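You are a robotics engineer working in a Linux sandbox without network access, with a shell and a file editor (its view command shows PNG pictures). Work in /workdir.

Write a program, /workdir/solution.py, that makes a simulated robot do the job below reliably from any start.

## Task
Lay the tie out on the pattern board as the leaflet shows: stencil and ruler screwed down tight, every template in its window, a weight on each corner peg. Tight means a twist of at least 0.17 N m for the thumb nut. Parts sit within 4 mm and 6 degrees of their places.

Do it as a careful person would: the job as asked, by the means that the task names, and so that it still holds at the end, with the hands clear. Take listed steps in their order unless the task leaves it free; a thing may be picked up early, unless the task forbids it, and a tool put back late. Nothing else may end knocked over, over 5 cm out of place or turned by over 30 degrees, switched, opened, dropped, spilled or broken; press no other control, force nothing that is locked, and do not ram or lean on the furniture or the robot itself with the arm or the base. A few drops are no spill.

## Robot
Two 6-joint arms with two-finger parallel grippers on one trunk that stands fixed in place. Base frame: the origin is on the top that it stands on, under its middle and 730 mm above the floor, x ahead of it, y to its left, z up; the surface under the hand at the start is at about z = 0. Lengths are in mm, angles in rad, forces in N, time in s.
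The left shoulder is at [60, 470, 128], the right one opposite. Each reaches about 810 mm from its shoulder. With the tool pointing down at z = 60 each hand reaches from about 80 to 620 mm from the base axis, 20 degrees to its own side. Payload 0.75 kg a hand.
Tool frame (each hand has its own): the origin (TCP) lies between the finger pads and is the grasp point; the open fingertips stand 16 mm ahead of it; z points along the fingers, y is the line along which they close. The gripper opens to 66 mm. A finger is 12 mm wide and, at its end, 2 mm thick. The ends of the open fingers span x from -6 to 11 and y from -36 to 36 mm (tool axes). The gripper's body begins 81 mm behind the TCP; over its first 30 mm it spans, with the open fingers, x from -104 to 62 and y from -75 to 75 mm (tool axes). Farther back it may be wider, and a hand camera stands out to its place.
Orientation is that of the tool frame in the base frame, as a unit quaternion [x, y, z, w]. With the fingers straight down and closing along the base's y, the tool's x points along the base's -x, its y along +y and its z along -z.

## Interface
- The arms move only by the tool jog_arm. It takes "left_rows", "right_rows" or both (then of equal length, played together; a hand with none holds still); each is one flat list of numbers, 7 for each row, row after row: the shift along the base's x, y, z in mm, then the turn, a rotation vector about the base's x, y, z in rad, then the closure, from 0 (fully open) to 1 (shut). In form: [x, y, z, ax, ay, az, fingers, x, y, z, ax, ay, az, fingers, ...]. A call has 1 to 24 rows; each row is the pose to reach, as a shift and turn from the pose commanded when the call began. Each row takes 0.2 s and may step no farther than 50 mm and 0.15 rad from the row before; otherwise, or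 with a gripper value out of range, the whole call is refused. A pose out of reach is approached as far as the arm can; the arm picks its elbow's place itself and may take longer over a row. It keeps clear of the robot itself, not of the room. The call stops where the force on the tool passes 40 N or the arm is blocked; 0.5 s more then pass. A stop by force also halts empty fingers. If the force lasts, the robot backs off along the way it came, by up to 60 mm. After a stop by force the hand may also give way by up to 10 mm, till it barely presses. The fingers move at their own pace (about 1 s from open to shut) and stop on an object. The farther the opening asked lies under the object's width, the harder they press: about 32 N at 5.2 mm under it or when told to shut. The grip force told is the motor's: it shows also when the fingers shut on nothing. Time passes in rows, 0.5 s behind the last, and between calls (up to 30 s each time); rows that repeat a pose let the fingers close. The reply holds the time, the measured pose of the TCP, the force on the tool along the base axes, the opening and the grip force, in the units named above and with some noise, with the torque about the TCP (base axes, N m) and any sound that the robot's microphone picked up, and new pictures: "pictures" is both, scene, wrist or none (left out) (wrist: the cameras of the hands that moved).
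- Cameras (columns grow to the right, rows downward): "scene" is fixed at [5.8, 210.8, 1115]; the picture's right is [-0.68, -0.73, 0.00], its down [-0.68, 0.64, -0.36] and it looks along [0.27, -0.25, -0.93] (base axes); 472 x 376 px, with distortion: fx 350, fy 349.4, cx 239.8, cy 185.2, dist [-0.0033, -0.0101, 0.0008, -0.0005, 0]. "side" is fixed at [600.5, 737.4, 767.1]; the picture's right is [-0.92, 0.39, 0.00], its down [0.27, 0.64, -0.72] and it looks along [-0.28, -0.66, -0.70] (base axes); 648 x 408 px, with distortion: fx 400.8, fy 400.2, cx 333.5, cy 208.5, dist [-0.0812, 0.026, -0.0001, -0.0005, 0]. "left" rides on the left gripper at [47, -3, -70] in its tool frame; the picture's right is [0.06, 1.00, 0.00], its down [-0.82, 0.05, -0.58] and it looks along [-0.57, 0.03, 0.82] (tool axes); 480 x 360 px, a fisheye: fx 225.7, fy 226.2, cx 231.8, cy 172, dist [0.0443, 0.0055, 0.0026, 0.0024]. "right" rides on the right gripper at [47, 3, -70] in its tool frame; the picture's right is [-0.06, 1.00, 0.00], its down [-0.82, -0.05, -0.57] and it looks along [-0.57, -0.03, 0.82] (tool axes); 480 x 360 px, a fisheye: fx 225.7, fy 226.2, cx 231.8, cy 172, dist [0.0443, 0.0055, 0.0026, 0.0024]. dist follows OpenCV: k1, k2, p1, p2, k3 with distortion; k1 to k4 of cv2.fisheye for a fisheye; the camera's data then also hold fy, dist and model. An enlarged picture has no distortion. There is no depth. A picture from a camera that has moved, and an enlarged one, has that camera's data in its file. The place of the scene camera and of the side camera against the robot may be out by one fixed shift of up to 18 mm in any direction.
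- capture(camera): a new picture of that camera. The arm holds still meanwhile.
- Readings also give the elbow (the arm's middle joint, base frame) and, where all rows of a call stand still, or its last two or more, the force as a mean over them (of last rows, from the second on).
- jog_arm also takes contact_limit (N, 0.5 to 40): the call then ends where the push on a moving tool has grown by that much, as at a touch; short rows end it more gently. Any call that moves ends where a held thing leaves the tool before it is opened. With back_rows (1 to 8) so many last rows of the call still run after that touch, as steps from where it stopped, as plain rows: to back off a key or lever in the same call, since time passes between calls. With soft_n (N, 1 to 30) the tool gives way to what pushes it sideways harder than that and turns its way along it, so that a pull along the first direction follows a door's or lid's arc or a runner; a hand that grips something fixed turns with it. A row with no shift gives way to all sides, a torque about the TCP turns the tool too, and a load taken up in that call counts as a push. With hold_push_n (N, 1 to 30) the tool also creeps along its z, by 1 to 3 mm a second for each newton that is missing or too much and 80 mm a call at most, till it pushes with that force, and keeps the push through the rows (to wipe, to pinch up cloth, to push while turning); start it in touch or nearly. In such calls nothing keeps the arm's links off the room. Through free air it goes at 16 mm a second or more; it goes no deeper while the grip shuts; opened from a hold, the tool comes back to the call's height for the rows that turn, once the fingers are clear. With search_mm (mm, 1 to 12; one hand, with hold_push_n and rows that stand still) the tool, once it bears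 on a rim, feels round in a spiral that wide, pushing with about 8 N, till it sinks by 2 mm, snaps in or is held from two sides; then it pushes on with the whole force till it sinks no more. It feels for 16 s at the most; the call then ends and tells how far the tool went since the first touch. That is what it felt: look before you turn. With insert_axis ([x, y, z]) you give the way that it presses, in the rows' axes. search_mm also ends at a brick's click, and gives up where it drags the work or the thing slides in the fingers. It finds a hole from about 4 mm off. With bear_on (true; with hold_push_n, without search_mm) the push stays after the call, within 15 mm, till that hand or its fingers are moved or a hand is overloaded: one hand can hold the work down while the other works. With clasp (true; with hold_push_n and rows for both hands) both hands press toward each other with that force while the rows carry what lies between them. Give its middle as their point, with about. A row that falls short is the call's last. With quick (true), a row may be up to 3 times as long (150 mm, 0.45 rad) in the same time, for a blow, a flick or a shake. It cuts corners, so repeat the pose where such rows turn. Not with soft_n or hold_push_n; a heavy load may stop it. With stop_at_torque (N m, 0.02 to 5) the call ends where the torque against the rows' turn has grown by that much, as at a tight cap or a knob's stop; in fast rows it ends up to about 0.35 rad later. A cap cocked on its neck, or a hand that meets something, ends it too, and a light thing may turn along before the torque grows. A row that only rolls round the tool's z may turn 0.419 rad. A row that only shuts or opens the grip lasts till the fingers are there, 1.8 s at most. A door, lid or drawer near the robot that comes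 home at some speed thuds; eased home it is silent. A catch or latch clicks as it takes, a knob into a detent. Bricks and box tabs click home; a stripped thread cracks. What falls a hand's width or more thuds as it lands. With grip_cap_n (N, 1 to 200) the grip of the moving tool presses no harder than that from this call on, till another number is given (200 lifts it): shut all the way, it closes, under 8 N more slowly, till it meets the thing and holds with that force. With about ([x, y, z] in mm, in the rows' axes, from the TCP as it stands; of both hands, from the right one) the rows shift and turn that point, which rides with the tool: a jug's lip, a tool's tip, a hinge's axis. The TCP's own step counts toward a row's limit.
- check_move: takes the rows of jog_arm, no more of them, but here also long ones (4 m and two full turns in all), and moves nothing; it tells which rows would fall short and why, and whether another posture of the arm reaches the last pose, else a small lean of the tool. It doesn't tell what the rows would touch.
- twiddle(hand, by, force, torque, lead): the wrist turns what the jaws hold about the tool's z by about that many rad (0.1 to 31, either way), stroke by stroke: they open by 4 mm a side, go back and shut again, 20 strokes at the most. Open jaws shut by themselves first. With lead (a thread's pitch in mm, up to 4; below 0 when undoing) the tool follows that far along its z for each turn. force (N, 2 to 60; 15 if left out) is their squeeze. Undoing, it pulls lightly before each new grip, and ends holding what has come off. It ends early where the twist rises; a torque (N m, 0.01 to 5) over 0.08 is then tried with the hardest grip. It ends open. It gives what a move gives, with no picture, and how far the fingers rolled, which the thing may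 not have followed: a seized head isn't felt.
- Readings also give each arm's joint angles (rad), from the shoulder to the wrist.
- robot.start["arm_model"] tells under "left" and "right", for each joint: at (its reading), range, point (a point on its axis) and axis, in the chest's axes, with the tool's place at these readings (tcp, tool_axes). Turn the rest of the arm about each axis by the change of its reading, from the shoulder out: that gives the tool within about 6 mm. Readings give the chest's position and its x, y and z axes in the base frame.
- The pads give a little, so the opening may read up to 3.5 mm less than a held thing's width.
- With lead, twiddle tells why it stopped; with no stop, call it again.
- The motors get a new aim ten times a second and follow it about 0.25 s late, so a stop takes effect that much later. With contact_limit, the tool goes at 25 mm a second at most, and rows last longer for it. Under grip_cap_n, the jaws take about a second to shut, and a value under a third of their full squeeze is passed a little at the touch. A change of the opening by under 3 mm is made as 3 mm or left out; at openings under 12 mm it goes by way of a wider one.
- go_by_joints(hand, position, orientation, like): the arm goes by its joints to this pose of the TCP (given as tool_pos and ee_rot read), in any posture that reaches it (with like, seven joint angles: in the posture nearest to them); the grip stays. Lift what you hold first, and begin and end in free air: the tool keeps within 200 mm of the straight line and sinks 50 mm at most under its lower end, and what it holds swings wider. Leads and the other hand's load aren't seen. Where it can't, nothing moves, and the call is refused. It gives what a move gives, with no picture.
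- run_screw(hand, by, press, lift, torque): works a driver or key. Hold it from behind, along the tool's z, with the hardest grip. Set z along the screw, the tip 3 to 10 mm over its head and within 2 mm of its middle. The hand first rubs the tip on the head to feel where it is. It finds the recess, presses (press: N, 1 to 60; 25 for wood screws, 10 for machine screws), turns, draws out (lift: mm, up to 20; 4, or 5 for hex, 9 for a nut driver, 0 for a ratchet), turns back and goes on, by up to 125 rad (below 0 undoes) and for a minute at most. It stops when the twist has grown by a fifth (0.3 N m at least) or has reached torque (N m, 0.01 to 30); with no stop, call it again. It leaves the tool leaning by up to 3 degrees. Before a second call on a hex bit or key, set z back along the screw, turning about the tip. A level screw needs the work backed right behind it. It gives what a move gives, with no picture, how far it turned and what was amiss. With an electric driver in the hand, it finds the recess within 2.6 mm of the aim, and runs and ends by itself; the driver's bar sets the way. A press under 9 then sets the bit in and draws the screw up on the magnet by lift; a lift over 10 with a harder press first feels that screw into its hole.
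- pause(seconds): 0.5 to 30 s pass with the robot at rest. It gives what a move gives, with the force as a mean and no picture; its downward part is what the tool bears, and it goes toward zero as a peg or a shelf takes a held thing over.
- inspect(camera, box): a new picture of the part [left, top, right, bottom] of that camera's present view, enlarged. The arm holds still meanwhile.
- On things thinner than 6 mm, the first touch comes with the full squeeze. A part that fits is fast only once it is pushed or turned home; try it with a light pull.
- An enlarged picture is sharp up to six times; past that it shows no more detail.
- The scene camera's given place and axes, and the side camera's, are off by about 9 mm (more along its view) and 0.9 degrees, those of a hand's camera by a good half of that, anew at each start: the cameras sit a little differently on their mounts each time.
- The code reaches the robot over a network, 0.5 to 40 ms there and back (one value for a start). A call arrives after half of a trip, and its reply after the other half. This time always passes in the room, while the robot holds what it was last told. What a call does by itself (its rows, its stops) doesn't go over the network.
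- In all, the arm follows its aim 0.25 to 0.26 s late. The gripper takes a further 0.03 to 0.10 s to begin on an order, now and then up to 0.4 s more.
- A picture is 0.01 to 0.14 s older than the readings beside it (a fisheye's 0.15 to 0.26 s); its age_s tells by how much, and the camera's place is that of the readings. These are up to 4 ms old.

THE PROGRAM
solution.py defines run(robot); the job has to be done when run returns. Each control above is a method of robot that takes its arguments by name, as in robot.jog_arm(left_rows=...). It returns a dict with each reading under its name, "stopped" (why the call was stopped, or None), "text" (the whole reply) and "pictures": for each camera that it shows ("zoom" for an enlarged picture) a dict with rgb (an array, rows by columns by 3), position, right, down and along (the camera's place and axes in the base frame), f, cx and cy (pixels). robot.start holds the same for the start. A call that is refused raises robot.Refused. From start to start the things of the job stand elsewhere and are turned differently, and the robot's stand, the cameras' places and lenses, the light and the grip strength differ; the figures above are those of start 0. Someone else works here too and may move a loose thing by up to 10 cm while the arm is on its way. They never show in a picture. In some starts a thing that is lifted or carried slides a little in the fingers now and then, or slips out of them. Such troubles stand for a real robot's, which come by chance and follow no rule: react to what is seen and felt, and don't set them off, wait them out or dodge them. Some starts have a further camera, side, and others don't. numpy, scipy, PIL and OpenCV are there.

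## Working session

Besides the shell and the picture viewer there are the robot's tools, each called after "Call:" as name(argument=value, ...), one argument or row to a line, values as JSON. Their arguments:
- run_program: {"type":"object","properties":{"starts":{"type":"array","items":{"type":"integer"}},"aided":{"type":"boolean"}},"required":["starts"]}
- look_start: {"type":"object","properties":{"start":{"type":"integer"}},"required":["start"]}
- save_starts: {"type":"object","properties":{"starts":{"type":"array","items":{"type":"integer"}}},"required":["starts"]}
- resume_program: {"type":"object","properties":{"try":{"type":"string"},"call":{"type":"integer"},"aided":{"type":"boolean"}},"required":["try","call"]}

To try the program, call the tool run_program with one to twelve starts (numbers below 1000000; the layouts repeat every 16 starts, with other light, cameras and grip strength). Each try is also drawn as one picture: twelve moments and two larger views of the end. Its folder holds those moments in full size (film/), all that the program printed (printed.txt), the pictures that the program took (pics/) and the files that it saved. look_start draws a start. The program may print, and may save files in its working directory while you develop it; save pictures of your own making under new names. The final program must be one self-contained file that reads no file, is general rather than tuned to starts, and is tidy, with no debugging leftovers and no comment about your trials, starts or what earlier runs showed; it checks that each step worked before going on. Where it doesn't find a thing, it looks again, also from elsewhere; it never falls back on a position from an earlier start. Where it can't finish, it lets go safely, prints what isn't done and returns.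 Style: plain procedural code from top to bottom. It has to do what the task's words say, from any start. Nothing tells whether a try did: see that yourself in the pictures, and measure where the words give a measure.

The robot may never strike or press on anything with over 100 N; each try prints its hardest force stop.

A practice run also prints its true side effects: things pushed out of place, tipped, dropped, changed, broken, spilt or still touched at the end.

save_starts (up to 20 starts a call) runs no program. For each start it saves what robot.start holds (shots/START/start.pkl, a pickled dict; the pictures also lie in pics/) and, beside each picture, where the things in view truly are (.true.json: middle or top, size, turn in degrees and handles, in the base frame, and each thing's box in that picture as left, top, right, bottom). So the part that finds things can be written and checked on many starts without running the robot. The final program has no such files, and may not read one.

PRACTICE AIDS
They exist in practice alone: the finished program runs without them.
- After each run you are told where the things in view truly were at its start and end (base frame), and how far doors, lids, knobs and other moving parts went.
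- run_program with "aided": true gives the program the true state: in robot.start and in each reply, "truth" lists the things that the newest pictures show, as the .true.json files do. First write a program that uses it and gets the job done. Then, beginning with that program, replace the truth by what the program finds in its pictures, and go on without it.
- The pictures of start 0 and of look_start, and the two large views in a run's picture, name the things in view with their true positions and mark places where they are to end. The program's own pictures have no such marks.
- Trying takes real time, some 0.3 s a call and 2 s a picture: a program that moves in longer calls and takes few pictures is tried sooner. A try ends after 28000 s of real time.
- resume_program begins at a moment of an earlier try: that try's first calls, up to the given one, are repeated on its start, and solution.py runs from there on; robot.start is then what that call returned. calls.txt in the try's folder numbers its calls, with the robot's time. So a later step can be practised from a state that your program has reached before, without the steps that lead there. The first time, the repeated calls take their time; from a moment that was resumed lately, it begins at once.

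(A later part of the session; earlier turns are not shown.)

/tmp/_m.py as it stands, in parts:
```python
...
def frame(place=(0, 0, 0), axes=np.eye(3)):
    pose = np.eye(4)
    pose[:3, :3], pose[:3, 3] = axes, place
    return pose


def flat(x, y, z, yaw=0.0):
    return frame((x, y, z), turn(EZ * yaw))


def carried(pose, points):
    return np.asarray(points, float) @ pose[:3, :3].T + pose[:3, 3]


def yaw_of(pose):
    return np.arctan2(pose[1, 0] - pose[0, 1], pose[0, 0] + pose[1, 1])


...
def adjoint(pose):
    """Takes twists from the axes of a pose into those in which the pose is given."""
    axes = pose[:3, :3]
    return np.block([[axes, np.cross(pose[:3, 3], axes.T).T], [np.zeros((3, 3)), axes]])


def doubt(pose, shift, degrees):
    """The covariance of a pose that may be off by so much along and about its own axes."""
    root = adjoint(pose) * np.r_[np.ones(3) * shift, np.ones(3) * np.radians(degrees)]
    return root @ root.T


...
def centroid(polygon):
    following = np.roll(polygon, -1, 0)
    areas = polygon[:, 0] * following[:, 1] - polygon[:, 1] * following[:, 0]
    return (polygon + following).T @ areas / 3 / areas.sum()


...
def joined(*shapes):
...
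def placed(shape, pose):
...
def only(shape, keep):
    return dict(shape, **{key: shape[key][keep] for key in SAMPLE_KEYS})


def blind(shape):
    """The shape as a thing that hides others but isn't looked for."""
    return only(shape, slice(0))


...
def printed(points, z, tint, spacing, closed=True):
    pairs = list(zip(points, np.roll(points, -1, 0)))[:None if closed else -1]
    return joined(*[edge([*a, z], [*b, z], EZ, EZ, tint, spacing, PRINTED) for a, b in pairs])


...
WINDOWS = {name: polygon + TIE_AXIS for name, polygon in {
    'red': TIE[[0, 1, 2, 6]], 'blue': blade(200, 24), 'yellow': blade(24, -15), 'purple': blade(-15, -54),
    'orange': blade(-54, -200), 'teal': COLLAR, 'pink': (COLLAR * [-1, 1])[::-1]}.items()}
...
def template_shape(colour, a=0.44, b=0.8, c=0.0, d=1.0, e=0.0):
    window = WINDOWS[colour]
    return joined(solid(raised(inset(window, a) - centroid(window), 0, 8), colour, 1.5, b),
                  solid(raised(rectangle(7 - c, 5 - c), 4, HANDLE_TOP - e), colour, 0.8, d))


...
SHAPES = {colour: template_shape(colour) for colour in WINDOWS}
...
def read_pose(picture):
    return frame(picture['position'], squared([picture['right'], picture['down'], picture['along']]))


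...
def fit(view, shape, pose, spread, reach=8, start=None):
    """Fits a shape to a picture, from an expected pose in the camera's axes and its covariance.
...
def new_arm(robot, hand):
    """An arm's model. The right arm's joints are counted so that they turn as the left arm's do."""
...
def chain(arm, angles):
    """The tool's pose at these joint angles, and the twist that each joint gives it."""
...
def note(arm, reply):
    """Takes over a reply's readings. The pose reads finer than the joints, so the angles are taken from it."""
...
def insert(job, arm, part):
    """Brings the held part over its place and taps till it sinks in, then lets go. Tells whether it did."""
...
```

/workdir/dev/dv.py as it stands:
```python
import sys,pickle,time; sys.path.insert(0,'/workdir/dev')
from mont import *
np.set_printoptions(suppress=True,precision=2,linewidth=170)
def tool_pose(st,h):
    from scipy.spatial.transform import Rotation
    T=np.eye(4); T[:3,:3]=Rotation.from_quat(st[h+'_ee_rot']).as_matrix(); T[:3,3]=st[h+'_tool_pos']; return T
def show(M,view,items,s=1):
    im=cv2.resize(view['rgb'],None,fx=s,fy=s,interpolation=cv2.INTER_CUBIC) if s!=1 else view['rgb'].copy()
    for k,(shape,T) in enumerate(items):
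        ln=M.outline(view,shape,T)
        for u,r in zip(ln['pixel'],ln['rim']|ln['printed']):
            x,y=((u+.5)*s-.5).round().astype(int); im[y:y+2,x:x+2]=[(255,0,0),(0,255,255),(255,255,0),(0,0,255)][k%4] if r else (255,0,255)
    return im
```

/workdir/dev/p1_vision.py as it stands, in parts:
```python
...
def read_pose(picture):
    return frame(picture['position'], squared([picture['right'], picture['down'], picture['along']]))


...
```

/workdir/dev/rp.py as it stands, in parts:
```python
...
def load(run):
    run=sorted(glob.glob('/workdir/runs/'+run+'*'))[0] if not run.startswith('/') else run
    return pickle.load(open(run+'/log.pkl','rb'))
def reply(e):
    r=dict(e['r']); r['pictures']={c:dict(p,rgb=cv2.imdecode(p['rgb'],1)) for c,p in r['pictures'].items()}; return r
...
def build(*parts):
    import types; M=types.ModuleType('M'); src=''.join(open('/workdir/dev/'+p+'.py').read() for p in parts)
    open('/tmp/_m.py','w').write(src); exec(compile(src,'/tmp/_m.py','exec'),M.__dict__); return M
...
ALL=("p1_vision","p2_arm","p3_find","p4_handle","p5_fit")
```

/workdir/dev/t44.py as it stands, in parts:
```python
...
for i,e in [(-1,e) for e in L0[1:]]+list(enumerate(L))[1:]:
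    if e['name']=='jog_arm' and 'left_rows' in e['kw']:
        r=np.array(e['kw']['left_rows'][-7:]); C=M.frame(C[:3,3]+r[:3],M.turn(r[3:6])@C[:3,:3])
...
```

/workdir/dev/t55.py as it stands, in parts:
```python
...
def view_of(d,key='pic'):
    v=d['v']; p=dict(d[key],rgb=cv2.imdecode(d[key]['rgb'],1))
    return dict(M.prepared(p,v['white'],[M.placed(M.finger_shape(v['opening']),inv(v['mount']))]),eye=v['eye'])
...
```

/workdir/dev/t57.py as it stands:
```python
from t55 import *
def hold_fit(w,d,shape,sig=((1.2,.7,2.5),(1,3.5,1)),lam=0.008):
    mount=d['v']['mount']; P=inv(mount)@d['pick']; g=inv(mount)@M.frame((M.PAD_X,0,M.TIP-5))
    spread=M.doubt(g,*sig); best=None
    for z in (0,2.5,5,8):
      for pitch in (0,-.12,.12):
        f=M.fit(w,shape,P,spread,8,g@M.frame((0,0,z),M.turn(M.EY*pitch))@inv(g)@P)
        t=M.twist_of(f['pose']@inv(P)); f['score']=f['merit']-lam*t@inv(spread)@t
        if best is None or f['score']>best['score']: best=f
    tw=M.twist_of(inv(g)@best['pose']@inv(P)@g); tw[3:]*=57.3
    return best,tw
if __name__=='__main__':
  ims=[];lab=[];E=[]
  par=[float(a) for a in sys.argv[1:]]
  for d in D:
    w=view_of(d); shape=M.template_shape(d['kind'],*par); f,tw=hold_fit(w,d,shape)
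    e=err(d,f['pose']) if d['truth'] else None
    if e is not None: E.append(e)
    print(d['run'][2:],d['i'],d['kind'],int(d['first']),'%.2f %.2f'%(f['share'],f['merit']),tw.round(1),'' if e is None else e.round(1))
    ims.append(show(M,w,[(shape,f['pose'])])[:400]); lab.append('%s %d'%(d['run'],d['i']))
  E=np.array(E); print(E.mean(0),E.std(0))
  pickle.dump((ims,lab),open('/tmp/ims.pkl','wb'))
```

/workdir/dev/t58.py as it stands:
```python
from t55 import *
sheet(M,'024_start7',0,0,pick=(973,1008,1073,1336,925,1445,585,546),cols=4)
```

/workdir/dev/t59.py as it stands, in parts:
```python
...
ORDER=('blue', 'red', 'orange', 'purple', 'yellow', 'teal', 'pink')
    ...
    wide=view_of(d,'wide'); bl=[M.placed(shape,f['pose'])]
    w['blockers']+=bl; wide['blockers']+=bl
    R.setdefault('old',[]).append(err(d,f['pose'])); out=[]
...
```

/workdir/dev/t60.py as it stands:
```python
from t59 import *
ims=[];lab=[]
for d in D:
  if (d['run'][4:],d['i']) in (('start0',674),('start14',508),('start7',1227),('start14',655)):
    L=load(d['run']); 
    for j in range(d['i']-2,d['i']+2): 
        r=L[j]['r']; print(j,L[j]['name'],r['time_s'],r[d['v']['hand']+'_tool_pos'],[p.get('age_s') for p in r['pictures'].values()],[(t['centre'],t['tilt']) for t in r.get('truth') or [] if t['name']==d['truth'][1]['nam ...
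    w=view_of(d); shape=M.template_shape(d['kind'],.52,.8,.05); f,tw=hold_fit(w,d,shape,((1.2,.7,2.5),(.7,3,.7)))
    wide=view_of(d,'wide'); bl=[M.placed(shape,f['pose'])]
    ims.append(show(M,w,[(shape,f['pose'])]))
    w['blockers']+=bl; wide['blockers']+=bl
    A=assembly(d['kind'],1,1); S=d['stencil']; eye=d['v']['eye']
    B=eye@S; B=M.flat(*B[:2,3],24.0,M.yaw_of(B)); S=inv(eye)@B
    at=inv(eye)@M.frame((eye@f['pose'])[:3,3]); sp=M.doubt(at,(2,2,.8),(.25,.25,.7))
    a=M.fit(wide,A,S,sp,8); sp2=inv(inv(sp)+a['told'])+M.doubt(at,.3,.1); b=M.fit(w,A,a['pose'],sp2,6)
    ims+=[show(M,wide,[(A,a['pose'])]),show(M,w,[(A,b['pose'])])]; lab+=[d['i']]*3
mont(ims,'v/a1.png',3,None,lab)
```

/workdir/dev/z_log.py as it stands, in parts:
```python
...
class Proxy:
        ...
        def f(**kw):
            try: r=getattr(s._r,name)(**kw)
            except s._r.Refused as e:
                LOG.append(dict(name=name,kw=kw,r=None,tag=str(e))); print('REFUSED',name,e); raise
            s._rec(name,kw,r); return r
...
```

```bash
cd /workdir; sed -i "s/r\['time_s'\],r\[d\['v'\]\['hand'\]+'_tool_pos'\]/r.get('time_s'),r.get(d['v']['hand']+'_tool_pos')/" dev/t60.py; python3 dev/t60.py
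```

```text
672 jog_arm 1004.1 [373.1, 76.3, 68.2] [] [([377.0, 69.0, 50.0], 1), ([452.0, 72.0, 37.0], 0)]
673 capture None None [0.219] [([377.0, 69.0, 50.0], 1), ([452.0, 72.0, 37.0], 0)]
674 inspect None None [0.202] [([377.0, 69.0, 49.0], 1), ([452.0, 72.0, 37.0], 0)]
675 jog_arm 1005.7 [373.4, 75.6, 62.4] [] [([378.0, 69.0, 44.0], 1), ([452.0, 72.0, 37.0], 0)]
506 jog_arm 774.5 [417.6, 54.8, 67.8] [] [([416.0, 55.0, 56.0], 3)]
507 capture None None [0.215] [([416.0, 55.0, 56.0], 3)]
508 inspect None None [0.212] [([416.0, 55.0, 56.0], 3)]
509 jog_arm 775.8 [416.5, 56.5, 56.6] [] [([415.0, 57.0, 44.0], 3)]
653 jog_arm 947.0 [413.0, -45.5, 66.4] [] [([416.0, -51.0, 53.0], 1)]
654 capture None None [0.178] [([416.0, -51.0, 53.0], 1)]
655 inspect None None [0.184] [([415.0, -51.0, 53.0], 1)]
656 jog_arm 948.4 [413.2, -45.9, 60.4] [] [([416.0, -51.0, 47.0], 1)]
1225 jog_arm 1543.8 [454.2, 114.5, 57.8] [] [([488.0, -277.0, 21.0], 0), ([452.0, 119.0, 44.0], 8)]
1226 capture None None [0.194] [([488.0, -277.0, 21.0], 0), ([452.0, 119.0, 44.0], 8)]
1227 inspect None None [0.191] [([488.0, -277.0, 21.0], 0), ([452.0, 119.0, 44.0], 8)]
1228 jog_arm 1545.0 [455.1, 112.1, 60.7] [] [([488.0, -277.0, 21.0], 0), ([453.0, 117.0, 47.0], 7)]
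```

View /workdir/v/a1.png

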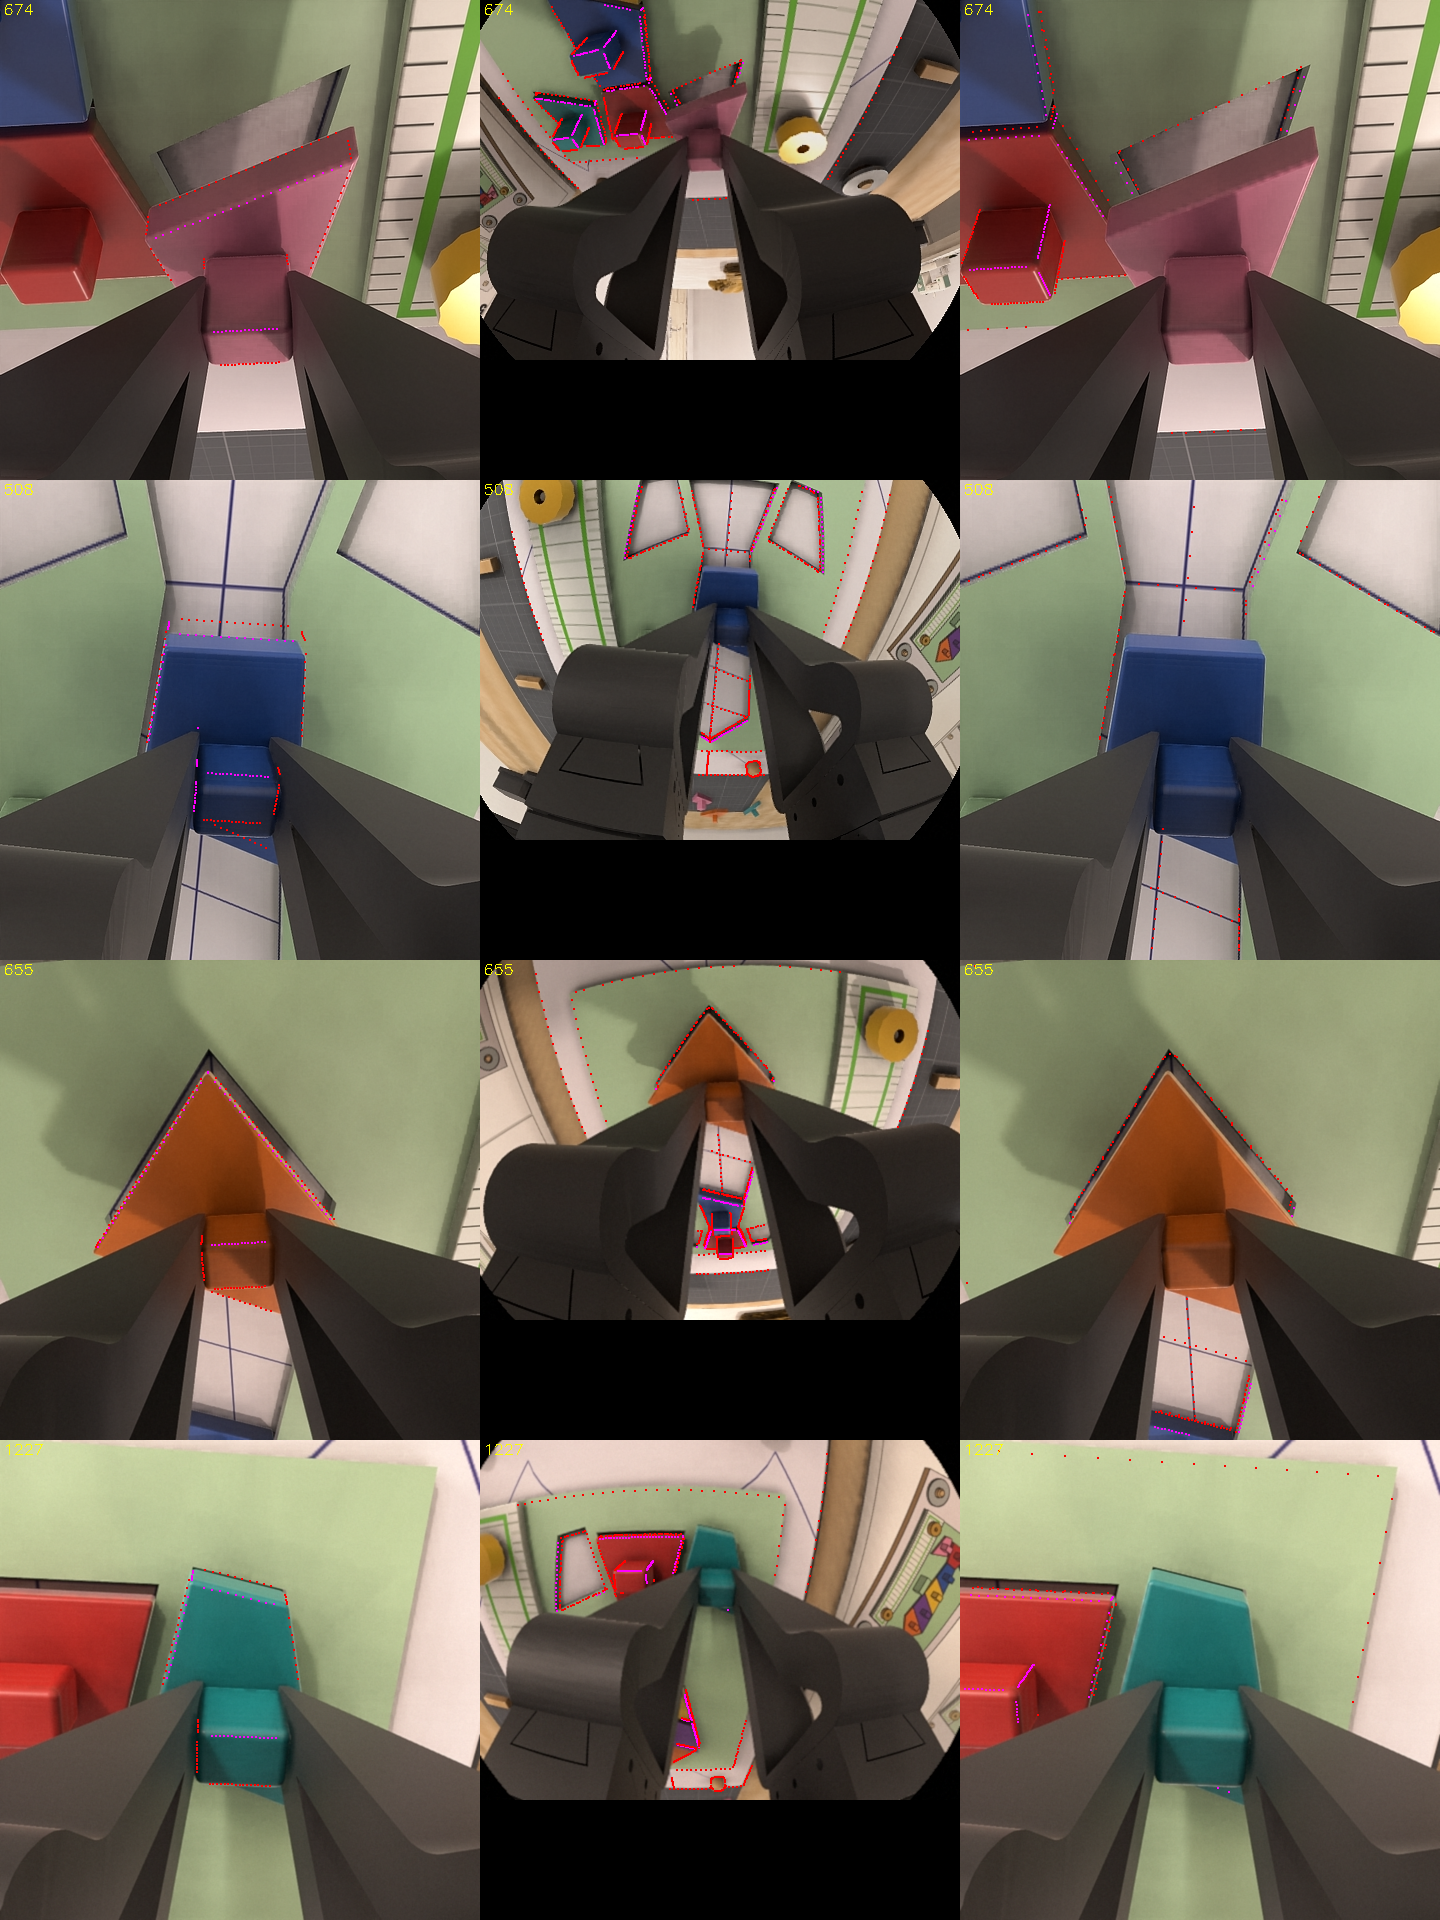

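```bash
cd /workdir; cat > dev/t61.py <<'E'
from t59 import *
for run in ('024_start0','024_start7'):
    L=load(run); C=[]
    for j in range(1,len(L)-2):
        if L[j]['name'] in('capture','inspect') and L[j-1]['name']=='jog_arm':
            p=list(L[j]['r']['pictures'].values())[0]; h='left' if 'left_rows' in L[j-1]['kw'] else 'right'
            if L[j]['kw']['camera']!=h: continue
            T=tool_pose(L[j-1]['r'],h); p0=L[0]['r']['pictures'][h]; m=inv(tool_pose(L[0]['r'],h))@M.read_pose(p0)
            c=[norm((T@m)[:3,3]-p['position'])]
            if L[j+1]['name']=='inspect': c.append(norm((T@m)[:3,3]-list(L[j+1]['r']['pictures'].values())[0]['position']))
            else: c.append(np.nan)
            C.append(c)
    C=np.array(C); print(run,len(C),np.nanpercentile(C,[50,80,90,97,100],axis=0).T)
def assembly(kind,board,temps):
    sh=[M.SHAPES['stencil'],M.placed(M.SHAPES['ruler'],M.flat(-63,0,4)) if board==2 else M.blind(M.placed(M.SHAPES['ruler'],M.flat(-63,0,4)))]
    sh+=[M.blind(M.placed(M.SHAPES['nut'],M.flat(*a,9))) for a in M.STUDS]
    for k in ORDER[:ORDER.index(kind)]:
        t=M.placed(M.template_shape(k,.52,.8,.05),M.flat(*M.centroid(M.WINDOWS[k]),0)); sh.append(M.only(t,slice(None,None,temps)) if temps else M.blind(t))
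    if board: sh.append(M.SHAPES['board'])
    return M.joined(*sh)
R={};G={};grp=0
for d in D:
    grp+=d['first']
    if not d['truth']: continue
    w=view_of(d); shape=M.template_shape(d['kind'],.52,.8,.05); f,tw=hold_fit(w,d,shape,((1.2,.7,2.5),(.7,3,.7)))
    wide=view_of(d,'wide'); bl=[M.placed(shape,f['pose'])]
    w['blockers']+=bl; wide['blockers']+=bl; eye=d['v']['eye']; goal=np.r_[M.centroid(M.WINDOWS[d['kind']]),0]
    def rec(name,S):
        if d['i'] not in (674,508): R.setdefault(name,[]).append(err(d,f['pose'],S))
        G.setdefault(name,{}).setdefault(grp,[]).append(M.carried(eye@S,goal))
    rec('old',d['stencil'])
    for board,temps in ((0,0),(1,0),(1,1),(1,5),(2,5)):
        A=assembly(d['kind'],board,temps); S=d['stencil']
        B=eye@S; B=M.flat(*B[:2,3],24.0,M.yaw_of(B)); S=inv(eye)@B
        at=inv(eye)@M.frame((eye@f['pose'])[:3,3])
        sp=M.doubt(at,(2,2,.8),(.25,.25,.7))
        a=M.fit(wide,A,S,sp,8); rec('%d%d wide'%(board,temps),a['pose'])
        sp2=inv(inv(sp)+a['told'])+M.doubt(at,(.3,.3,.1),.05)
        b=M.fit(w,A,a['pose'],sp2,6); rec('%d%d zoom'%(board,temps),b['pose'])
for k,E in R.items():
    E=np.array(E); g=np.vstack([np.array(x)-np.mean(x,0) for x in G[k].values() if len(x)>2]); print(k,E.mean(0)[:3],E.std(0)[:3],'repeat',g.std(0))
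E
time python3 dev/t61.py
```

```text
024_start0 110 [[0.64 0.8  0.91 1.   1.46]
 [0.59 0.79 0.88 0.91 0.93]]
024_start7 170 [[0.61 0.8  0.89 1.07 1.24]
 [0.57 0.74 0.82 0.89 1.02]]
old [-0.04 -0.13  0.26] [0.7  0.78 0.94] repeat [0.36 0.6  0.49]
00 wide [-0.06 -0.14  0.19] [0.66 0.82 0.93] repeat [0.4  0.41 0.51]
00 zoom [-0.23 -0.28 -0.04] [0.59 0.82 0.96] repeat [0.4  0.39 0.53]
10 wide [-0.23 -0.03  0.58] [0.69 0.76 0.9 ] repeat [0.4  0.41 0.5 ]
10 zoom [-0.44 -0.21  0.3 ] [0.83 0.85 0.97] repeat [0.28 0.25 0.55]
11 wide [-0.15  0.12  0.3 ] [0.65 0.65 0.95] repeat [0.28 0.43 0.44]
11 zoom [-0.37 -0.18  0.24] [0.66 0.74 0.93] repeat [0.23 0.47 0.39]
15 wide [-0.07  0.09  0.38] [0.56 0.66 0.94] repeat [0.27 0.24 0.47]
15 zoom [-0.27 -0.22  0.27] [0.58 0.71 0.86] repeat [0.25 0.21 0.44]
25 wide [-0.03  0.02  0.18] [0.58 0.58 0.9 ] repeat [0.27 0.24 0.47]
25 zoom [-0.15 -0.18  0.05] [0.68 0.67 0.88] repeat [0.22 0.21 0.46]
real	0m27.162s
user	0m26.720s
sys	0m0.485s
```

```bash
cd /workdir; cat > dev/t62.py <<'E'
import sys,re; sys.path.insert(0,'/workdir/dev')
from rp import *
for run,lo,hi in (('024_start7',600,1060),('024_start14',500,935)):
    L=load(run)
    for l in open('runs/%s/printed.txt'%run):
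        m=re.match(r'\[(\d+)\] tap \d+ \[(.*?)\] \[(.*?)\]',l)
        if not m or not lo<int(m[1])<hi: continue
        i=int(m[1]); h=[k for k in L[i]['kw'] if 'rows' in k][0][:-5]; j=i
        while len(L[j]['kw'].get(h+'_rows',[]))==7: j-=1
        end=np.array(m[3].split(),float); P=np.array(L[i]['r'][h+'_tool_pos'])
        print(i,h[0],' | '.join('%4.1f %4.1f %4.1f F%5.1f'%(*(np.array(L[k]['r'][h+'_tool_pos'])-P+end),L[k]['r'][h+'_ft_force'][2]) for k in range(j,i+1)))
E
python3 dev/t62.py | awk 'NR%2==0 || NR>33'
```

```text
634 r  0.3  0.9 10.7 F  1.2 | -0.2  0.1  8.6 F  0.9 |  0.2  0.6  8.5 F  3.7 |  0.5  1.1  8.5 F  3.3 |  0.7  2.0  8.3 F  7.2
661 r  1.2  0.6  9.6 F -1.6 |  1.4  2.1  8.6 F  1.4 |  1.4  1.9  6.4 F  1.1 |  2.0  2.7  5.1 F  1.1 |  2.2  2.9  3.9 F  2.9 |  2.2  2.9  3.8 F  3.8 |  2.3  3.0  3.8 F  6.9
682 r  0.4  0.7 11.3 F -0.5 | -0.2  0.7  8.8 F  1.4 |  0.2  1.2  8.7 F  2.3 |  0.8  2.2  8.4 F  4.5 |  0.6  2.2  6.2 F  4.7 |  1.1  3.0  5.5 F  5.4
701 r -0.1  0.4 11.8 F -1.5 |  0.3  0.9  9.7 F  0.5 |  0.9  1.1  8.7 F  2.3 |  0.9  1.8  8.5 F  4.4 |  1.1  2.3  8.5 F  6.1
732 r  1.0  0.9 11.0 F  0.2 |  0.4  1.7  9.3 F  0.9 | -0.1  1.1  7.5 F  1.9 |  0.4  2.0  5.6 F  0.8 |  0.6  2.5  4.2 F  1.4 |  0.8  3.1  3.4 F  4.9 |  1.0  3.2  3.3 F  5.9
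753 r -0.3  0.8 10.2 F -1.4 |  0.6  2.2 10.2 F  2.0 |  0.3  1.8  5.8 F -0.5 |  0.7  2.3  4.3 F  1.0 |  0.9  3.0  2.5 F  2.4 |  1.0  3.2  2.4 F  7.4
783 r  0.2  0.2 10.0 F -0.5 |  1.2  1.5 10.0 F  1.2 |  0.9  1.0  8.3 F  1.8 |  1.4  2.1  5.7 F  1.1 |  1.6  2.9  4.1 F  1.6 |  1.4  3.4  3.0 F  2.7 |  1.4  3.5  2.8 F  8.2
827 r  0.0  0.5 10.5 F  1.0 |  0.0  1.2  9.4 F  1.2 | -0.4  1.5  6.0 F  0.3 | -0.3  1.5  5.8 F  1.6 |  0.5  1.6  3.4 F  1.1 |  0.2  1.6  2.3 F  3.1 |  0.2  1.6  2.2 F  5.1
847 r  0.1  1.2  9.5 F -0.7 |  0.2  2.0  6.4 F -0.2 |  0.2  1.8  4.2 F  0.8 |  0.4  1.9  2.1 F  5.0 |  0.4  2.0  2.1 F  8.0
874 r  0.2  0.2 11.4 F -0.8 | -0.8 -0.3  5.2 F -0.5 | -0.6 -0.2  5.2 F  0.5 |  0.6  0.9  5.3 F  3.3 |  0.9  1.3  5.3 F  3.7 |  0.6  0.9  5.0 F  5.2
905 r -0.8  0.6 10.0 F -2.1 | -0.2  0.9 10.2 F  0.2 | -0.8 -0.1  5.6 F -0.4 | -0.3  0.5  5.7 F  2.7 | -0.3  0.8  5.6 F  3.3 | -0.0  1.3  5.4 F  4.8 |  0.8  2.8  3.9 F  4.3 | -1.1  4.8 -2.6 F  1.5
987 l  1.0  0.3 10.6 F -0.9 |  0.5 -0.7  9.0 F  0.3 |  1.3 -0.0  7.1 F  0.9 |  1.5  0.2  5.4 F  2.7 |  1.5  0.2  5.4 F  5.0 |  1.5  0.2  5.4 F  6.8
1006 l  0.8 -0.6 10.6 F -0.5 |  0.1  0.4  7.4 F -0.4 |  0.1 -0.2  5.7 F  0.5 |  0.9 -0.9  5.6 F  4.2 |  0.9 -0.9  5.5 F  7.0
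1021 l  0.2 -0.7  9.9 F -3.0 |  0.6 -1.1 10.3 F  1.0 | -0.3  0.2  7.0 F  0.5 | -0.3  0.2  5.5 F  1.8 | -0.2  0.1  5.5 F  3.5 | -0.2  0.1  5.5 F  6.7
1046 l -0.1 -0.8 11.2 F  0.2 | -0.1 -0.6  8.6 F  0.3 | -0.8 -0.1  4.3 F  0.6 | -1.4 -0.2  2.1 F  2.1 | -1.4 -0.2  2.1 F  3.8 | -1.2 -0.3  2.1 F  7.0
514 l  0.8 -0.7 11.5 F -1.4 |  1.1  0.2 10.5 F  0.7 |  1.8 -0.5  7.6 F  1.1 |  0.7  0.4  5.0 F  2.7 |  0.7  0.4  4.9 F  6.2
542 l -0.5 -0.3 10.3 F -0.3 |  0.4 -0.9  7.8 F  1.6 | -1.2  0.4  3.0 F -0.2 | -1.1  0.1  1.0 F  1.0 | -0.8 -0.3  1.0 F  3.4 | -0.5 -0.5  1.0 F  5.9
601 l -0.1 -0.2 10.8 F -0.4 | -0.6  0.2  7.7 F -0.1 | -0.0 -0.4  5.9 F  1.5 | -0.7  0.2  4.6 F  2.8 | -0.5 -0.0  4.6 F  7.8
608 l  0.4 -0.3 10.8 F -1.3 |  1.0 -1.4 10.4 F  0.3 | -0.6 -0.7  5.9 F  0.6 | -0.5 -0.6  4.6 F  2.2 | -0.5 -0.6  4.5 F  7.2
617 l -0.1  0.0 11.1 F -1.1 | -0.7  1.0  7.8 F  0.1 | -0.7  0.4  5.3 F -0.3 | -0.7  0.7  4.5 F  2.8 | -0.5  0.5  4.5 F  6.3
634 l  0.3  1.4  9.7 F -1.4 |  0.6  1.0  8.1 F  0.5 |  0.2  1.7  4.5 F  0.5 |  0.3  1.5  3.0 F  1.0 | -0.2  1.1  1.2 F  0.9 | -0.1  1.1  0.2 F  3.8
665 r  0.4  0.1 11.4 F -0.5 |  0.3 -0.8  9.2 F  0.5 |  0.2 -0.8  6.9 F  0.6 |  0.3 -0.8  5.4 F  1.6 | -0.1 -0.7  1.6 F  1.3 | -0.1 -0.7  1.2 F  3.0 | -0.1 -0.7  1.2 F  4.8 | -0.4 -0.6  0.8 F 10.3
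715 r  1.0  0.3  9.3 F -1.3 |  1.9  1.3 10.2 F  0.5 |  1.7  0.9  4.9 F  1.9 |  1.7  0.9  4.9 F  2.7 |  1.7  0.9  4.9 F  4.3 |  2.4  1.8  4.8 F  6.0
732 r  0.2 -0.3 13.2 F  0.1 |  0.6  0.3 12.0 F  0.5 | -0.6 -1.3  8.3 F  0.0 | -1.2 -0.6  4.6 F  0.0 | -1.6 -0.8  2.3 F  0.4 | -1.3 -0.6  1.2 F  1.7 | -1.0 -0.2  1.1 F  4.0 | -0.6  0.2  0.9 F  7.3
759 r  0.3  1.6 10.6 F -0.5 | -0.1  0.3  8.5 F  0.8 |  0.9  2.1  8.2 F  5.3
769 r  0.7  1.2  9.4 F  0.1 |  0.3  0.7  8.4 F  1.0 |  0.9  1.4  8.2 F  4.5 |  1.2  2.4  8.3 F  6.5
782 r -0.3 -0.3  8.7 F -0.6 | -0.1 -0.2  3.6 F  0.3 | -1.2 -0.7  0.9 F  1.5 | -0.8 -0.3  0.9 F  5.2
838 l -0.2 -0.3 11.1 F -1.7 | -0.8  0.4  9.2 F -0.4 | -0.2 -0.1  7.7 F  0.5 | -0.3  0.1  4.2 F -0.5 | -0.7  0.2  1.6 F  0.0 | -0.8  0.6 -0.1 F  2.0
886 l  0.4 -0.6  9.5 F  0.1 |  1.5 -0.8  7.5 F  2.3 |  1.6 -0.8  7.4 F  5.3
892 l  0.9 -0.9 10.0 F -1.1 |  1.0 -0.5  7.4 F  0.4 |  1.2 -0.6  7.4 F  7.1
904 l  0.7  0.6 10.1 F -0.4 |  0.5  0.4  8.2 F  1.3 |  0.6  0.4  7.4 F  5.6
919 l -0.3 -0.0 11.7 F -0.5 | -0.0 -0.7 10.5 F  0.4 | -0.9 -0.0  8.1 F  0.9 | -0.9 -0.4  7.1 F  6.5
925 l  0.4 -1.0 10.1 F  0.0 | -0.2 -0.1  8.7 F  0.5 |  0.7 -1.2  7.8 F  1.5 |  0.3 -1.0  6.7 F  5.4
932 l  1.1 -0.7 10.4 F -0.3 |  1.7 -1.1  9.7 F  0.5 |  0.9 -1.0  6.4 F  2.7 |  0.9 -1.0  6.4 F  5.8
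```

```bash
cd /workdir; cat > dev/t63.py <<'E'
import sys,re,types; sys.path.insert(0,'/workdir/dev')
from rp import *
M=build(*ALL)
for run in ('024_start7','024_start14','024_start0'):
    L=load(run); rb=types.SimpleNamespace(start=reply(L[0])); A={h:M.new_arm(rb,h) for h in ('left','right')}; S={}
    for l in open('runs/%s/printed.txt'%run):
        m=re.match(r'\[(\d+)\] tap \d+ \[(.*?)\] \[(.*?)\]',l)
        if not m: continue
        i=int(m[1]); h=[k for k in L[i]['kw'] if 'rows' in k][0][:-5]; j=i
        while len(L[j]['kw'].get(h+'_rows',[]))==7: j-=1
        q=[]
        for k in range(j,min(i,j+2)+1): M.note(A[h],L[k]['r']); q.append(A[h].angles*1000)
        d=np.diff(q,axis=0)
        for n,x in enumerate(d): S.setdefault((h,n),[]).append(x)
    for k in sorted(S): x=np.array(S[k]); print(run,k,len(x),'mean',x.mean(0).round(1),'std',x.std(0).round(1))
    print(np.array(S['right',0]).round(0)[:12].T)
J=M.chain(A['right'],A['right'].angles); print((M.adjoint(M.frame(-J[0][:3,3]-[0,0,-28]))@J[1])[:3].round())
E
python3 dev/t63.py
```

```text
024_start7 ('left', 0) 46 mean [-0.2  4.1  0.7  0.8 -0.8 -0.2] std [0.6 3.2 2.8 1.9 3.2 1.5]
024_start7 ('left', 1) 46 mean [ 0.1  4.1 -0.1 -0.6 -1.4  0.2] std [0.6 2.7 2.5 1.5 3.8 1.5]
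024_start7 ('right', 0) 26 mean [-0.   2.5  2.2 -1.  -4.4  0.3] std [0.4 3.3 3.6 1.8 4.5 1.5]
024_start7 ('right', 1) 26 mean [-0.1  4.  -1.8  0.1  0.1 -0.1] std [0.6 2.5 3.2 1.8 3.6 1.4]
[[  0.   0.  -0.  -0.   0.   1.   1.   0.   0.   0.  -0.  -1.]
 [  9.   7.  -1.   3.   6.   2.  -0.   3.  -1.   3.   3.   4.]
 [  2.   5.   9.   2.  -0.  -1.   5.   2.   6.   3.  -1.  -2.]
 [  2.  -1.  -3.   1.  -3.  -6.  -3.  -3.   0.   0.   1.  -2.]
 [ -1.   2. -15.   2.   3.  -7.   0.  -2.  -7.  -7.  -5.  -1.]
 [ -0.   1.   0.  -1.   1.   0.   3.   1.   3.   3.  -2.  -2.]]
024_start14 ('left', 0) 31 mean [-0.1  3.8  0.2 -0.3 -1.7  0.3] std [0.8 3.3 3.1 1.5 4.6 1.9]
024_start14 ('left', 1) 31 mean [ 0.   4.1  0.6  0.4 -1.4 -0. ] std [0.6 2.7 2.1 1.8 4.4 1.4]
024_start14 ('right', 0) 10 mean [ 0.2  4.7 -0.7  0.1  0.  -0.4] std [0.3 3.8 3.7 0.7 5.7 1.4]
024_start14 ('right', 1) 10 mean [-0.   4.1 -0.1 -0.4 -1.3  0.2] std [0.4 3.2 4.7 1.  4.8 1.4]
[[  0.   0.   0.  -0.  -0.   1.   0.   0.  -0.   0.]
 [  6.   5.   4.  -2.   2.   8.  -1.   8.   7.  10.]
 [  0.   0.   0.   1.  -0. -10.   6.   1.  -3.  -2.]
 [ -1.  -1.   2.   0.   0.   1.  -0.  -0.   1.  -0.]
 [  0.   1.   2.  -7.  -4.  14.  -2.  -5.   4.  -2.]
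 [  0.   0.  -4.  -1.   0.   1.   0.  -1.  -0.   0.]]
024_start0 ('left', 0) 6 mean [-0.   4.1  1.6  0.3 -1.5 -0.6] std [0.6 3.  3.8 1.2 3.7 1. ]
024_start0 ('left', 1) 6 mean [ 0.1  5.5 -0.1 -0.6 -1.2  0. ] std [0.6 3.7 1.8 0.9 4.6 0.9]
024_start0 ('right', 0) 15 mean [ 0.1  2.7  1.7 -0.2 -2.1  0.2] std [0.5 2.6 4.1 1.9 3.7 1.4]
024_start0 ('right', 1) 15 mean [ 0.1  3.5 -0.5 -0.1  0.7 -0. ] std [0.5 2.9 3.6 1.7 4.8 1.9]
[[ 1.  1.  0.  0.  1.  0.  0. -1.  1.  0. -0. -1.]
 [ 4.  0.  0.  5.  4.  8.  3.  3. -2.  3.  1.  3.]
 [ 1.  5.  1. -1.  4. -1.  0. -4. 10. -3.  4. -1.]
 [-1. -3. -3.  0. -1.  1.  0.  3. -0. -3.  4.  2.]
 [-3. -4.  0.  0. -2.  2. -3. -4. -9.  5. -2.  1.]
 [ 2.  2.  1.  0.  1.  0. -0. -1.  1. -3.  1. -1.]]
[[ 312.  -67. -238.  152. -139.    0.]
 [-259.  -83. -295. -119. -180.   -1.]
 [   0. -405. -266.    6.   -7.   -0.]]
```

```bash
cd /workdir; cat dev/t32.py; sed -n '/checkpoint p2/,$p' runs/024_start2/printed.txt | cut -c1-150 | head -50
```

```text
from rp import *
M=build('p1_vision','p2_arm','p3_find')
from numpy.linalg import inv
KIND={'tie stencil':['stencil'],'guide ruler':['ruler'],'knot template':['red'],'upper blade template':['blue'],'middle blade template':['yellow'],'lower blade template':['purple'],'tip template':['orange'],'collar template':['teal','pink'],'pattern weight':['weight'],'thumb nut':['nut'],'pattern board':['board']}
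def view_of(L,v): return dict(M.prepared(pic(L[v[0]]),v[6],[M.placed(M.finger_shape(v[5]),inv(v[4]))]),eye=M.frame((0,0,3))@v[3])
def centre(kind,P):
    c=np.vstack([c for c,f in M.BODIES[kind]]); lo,hi=c.min(0),c.max(0)
    if kind in('stencil',): hi[2]=24
    lo[2]=0
    return M.carried(P,(lo+hi)/2)
if __name__=='__main__':
  for s in map(int,sys.argv[2:]):
    L=load('012_start%d'%s); V,B=pickle.load(open('/workdir/runs/012_start%d/views.pkl'%s,'rb')); T=L[0]['r']['truth']
    def nearest(kind,p):
        t=min([t for t in T if kind in KIND[t['name']]],key=lambda t:np.linalg.norm(np.array(t['centre'])-p)); return t
    if sys.argv[1]=='look':
      for v in V:
        if v[1]!='lookout': continue
        w=view_of(L,v); out=[]; t0=time.time()
        for kind in M.BODIES:
            if kind=='board': continue
            for p in M.patches(w,kind,np.r_[w['eye'][:2,3]+[60,0],14],330):
                d=np.linalg.norm((np.array(nearest(kind,p)['centre'])-p)[:2]); out.append('%s:%d'%(kind,d)+(str(p[:2].astype(int)) if d>25 else ''))
        print(s,v[2],w['eye'][:2,3].round(),' '.join(out),'%.1fs'%(time.time()-t0))
    else:
      ims=[];lab=[]
      for v in V:
        if v[1]=='lookout': continue
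        w=view_of(L,v)
        if (w.get('model')=='fisheye')!=(sys.argv[1]=='fish'): continue
        ray=w['eye'][:3,:3]@M.sight(w,[[240,100 if sys.argv[1]=='fish' else 240]])[0]; mid=w['eye'][:3,3]+ray*(14-w['eye'][2,3])/ray[2]
        best=None;t0=time.time()
        for kind in KIND[v[1]]:
            ps=M.patches(w,kind,mid,M.RADIUS_OF[kind]+60)
            if ps and (best is None or np.linalg.norm(ps[0]-mid)<np.linalg.norm(best[1]-mid)): best=(kind,ps[0])
        if best is None: print(s,v[1],'no patch'); ims.append(w['rgb']); lab.append('none'); continue
        kind,p=best; f=M.recognise(w,kind,p); c=centre(kind,f['pose']); t=nearest(kind,c)
        print(s,kind,'%.2f %d %.2f'%(f['share'],f['count'],f['merit']),(c-t['centre']).round(1),'yaw %.1f tilt %.1f/%d'%(np.degrees(M.wrapped(M.yaw_of(f['pose'])-np.radians(t['yaw']+90))),np.degrees(M.tilt_of(f['pose'])),t['tilt']),'%.1fs'%(time.time()-t0))
        ims.append(show(M,w,[(M.SHAPES[kind],inv(w['eye'])@f['pose'])])); lab.append(kind)
      mont(ims,'/workdir/v/r%d.png'%s,5,0.75,lab)
checkpoint p2 215
[215] STAND UP left 11.61 53.79 22.92
[221] locate nut 0.81 97 0.5 [180.48 366.31   6.16] [-1.26  0.86 -1.06] 53.69
[223] at grip [0.69 0.78 0.1  0.09]
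[224] closed 23.4 [0.46 0.29 0.21 0.05]
[229] hold 0.88 84 0.46 [-0.3   0.27  0.23] [-0.1   0.01 -0.13]
[231] set down [ 0.51 -0.26 -0.59]
[238] spot nut [387.05 279.17  14.  ] 0.82 103 0.46 42.91 [393.89 283.63  14.85]
[238] STAND UP left 4.93 42.91 8.59
[242] locate nut 0.66 53 0.4 [385.91 278.67   9.13] [-7.98 -4.96 -5.72] 0.04
[242] INSTALL nut left 0.0 False 24.7 0.0
[246] locate nut 0.81 96 0.39 [394.13 283.69  14.15] [8.22 5.02 5.02] 43.1
[246] STAND UP left 4.94 43.1 8.59
[250] locate nut 0.65 52 0.43 [386.13 278.86   9.19] [-8.   -4.83 -4.97] 0.05
[250] INSTALL nut left 0.0 False 24.7 0.0
[254] locate nut 0.83 100 0.41 [394.42 283.67  14.07] [8.29 4.81 4.88] 43.1
[254] STAND UP left 4.94 43.1 8.59
[258] locate nut 0.68 54 0.44 [385.89 278.9    9.09] [-8.53 -4.77 -4.98] 0.02
[258] INSTALL nut left 0.0 False 24.7 0.0
[262] locate nut 0.82 98 0.41 [394.13 283.68  14.  ] [8.24 4.78 4.91] 43.13
[262] STAND UP left 4.95 43.13 8.59
[266] locate nut 0.7 56 0.44 [386.03 278.83   9.19] [-8.1  -4.85 -4.82] 0.04
[266] INSTALL nut left 0.0 False 24.7 0.0
[270] locate nut 0.8 96 0.39 [394.   283.72  14.36] [7.97 4.89 5.18] 43.23
[270] STAND UP left 4.96 43.23 8.59
[274] locate nut 0.59 47 0.41 [386.03 278.85   9.23] [-7.97 -4.87 -5.13] 0.06
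[278] spot nut [389.61 280.21  14.  ] 0.69 55 0.35 0.01 [385.61 278.53   9.08]
Not in place: nut, nut, blue template, red template, orange template, purple template, yellow template, teal template, pink template, weight, weight, 
```

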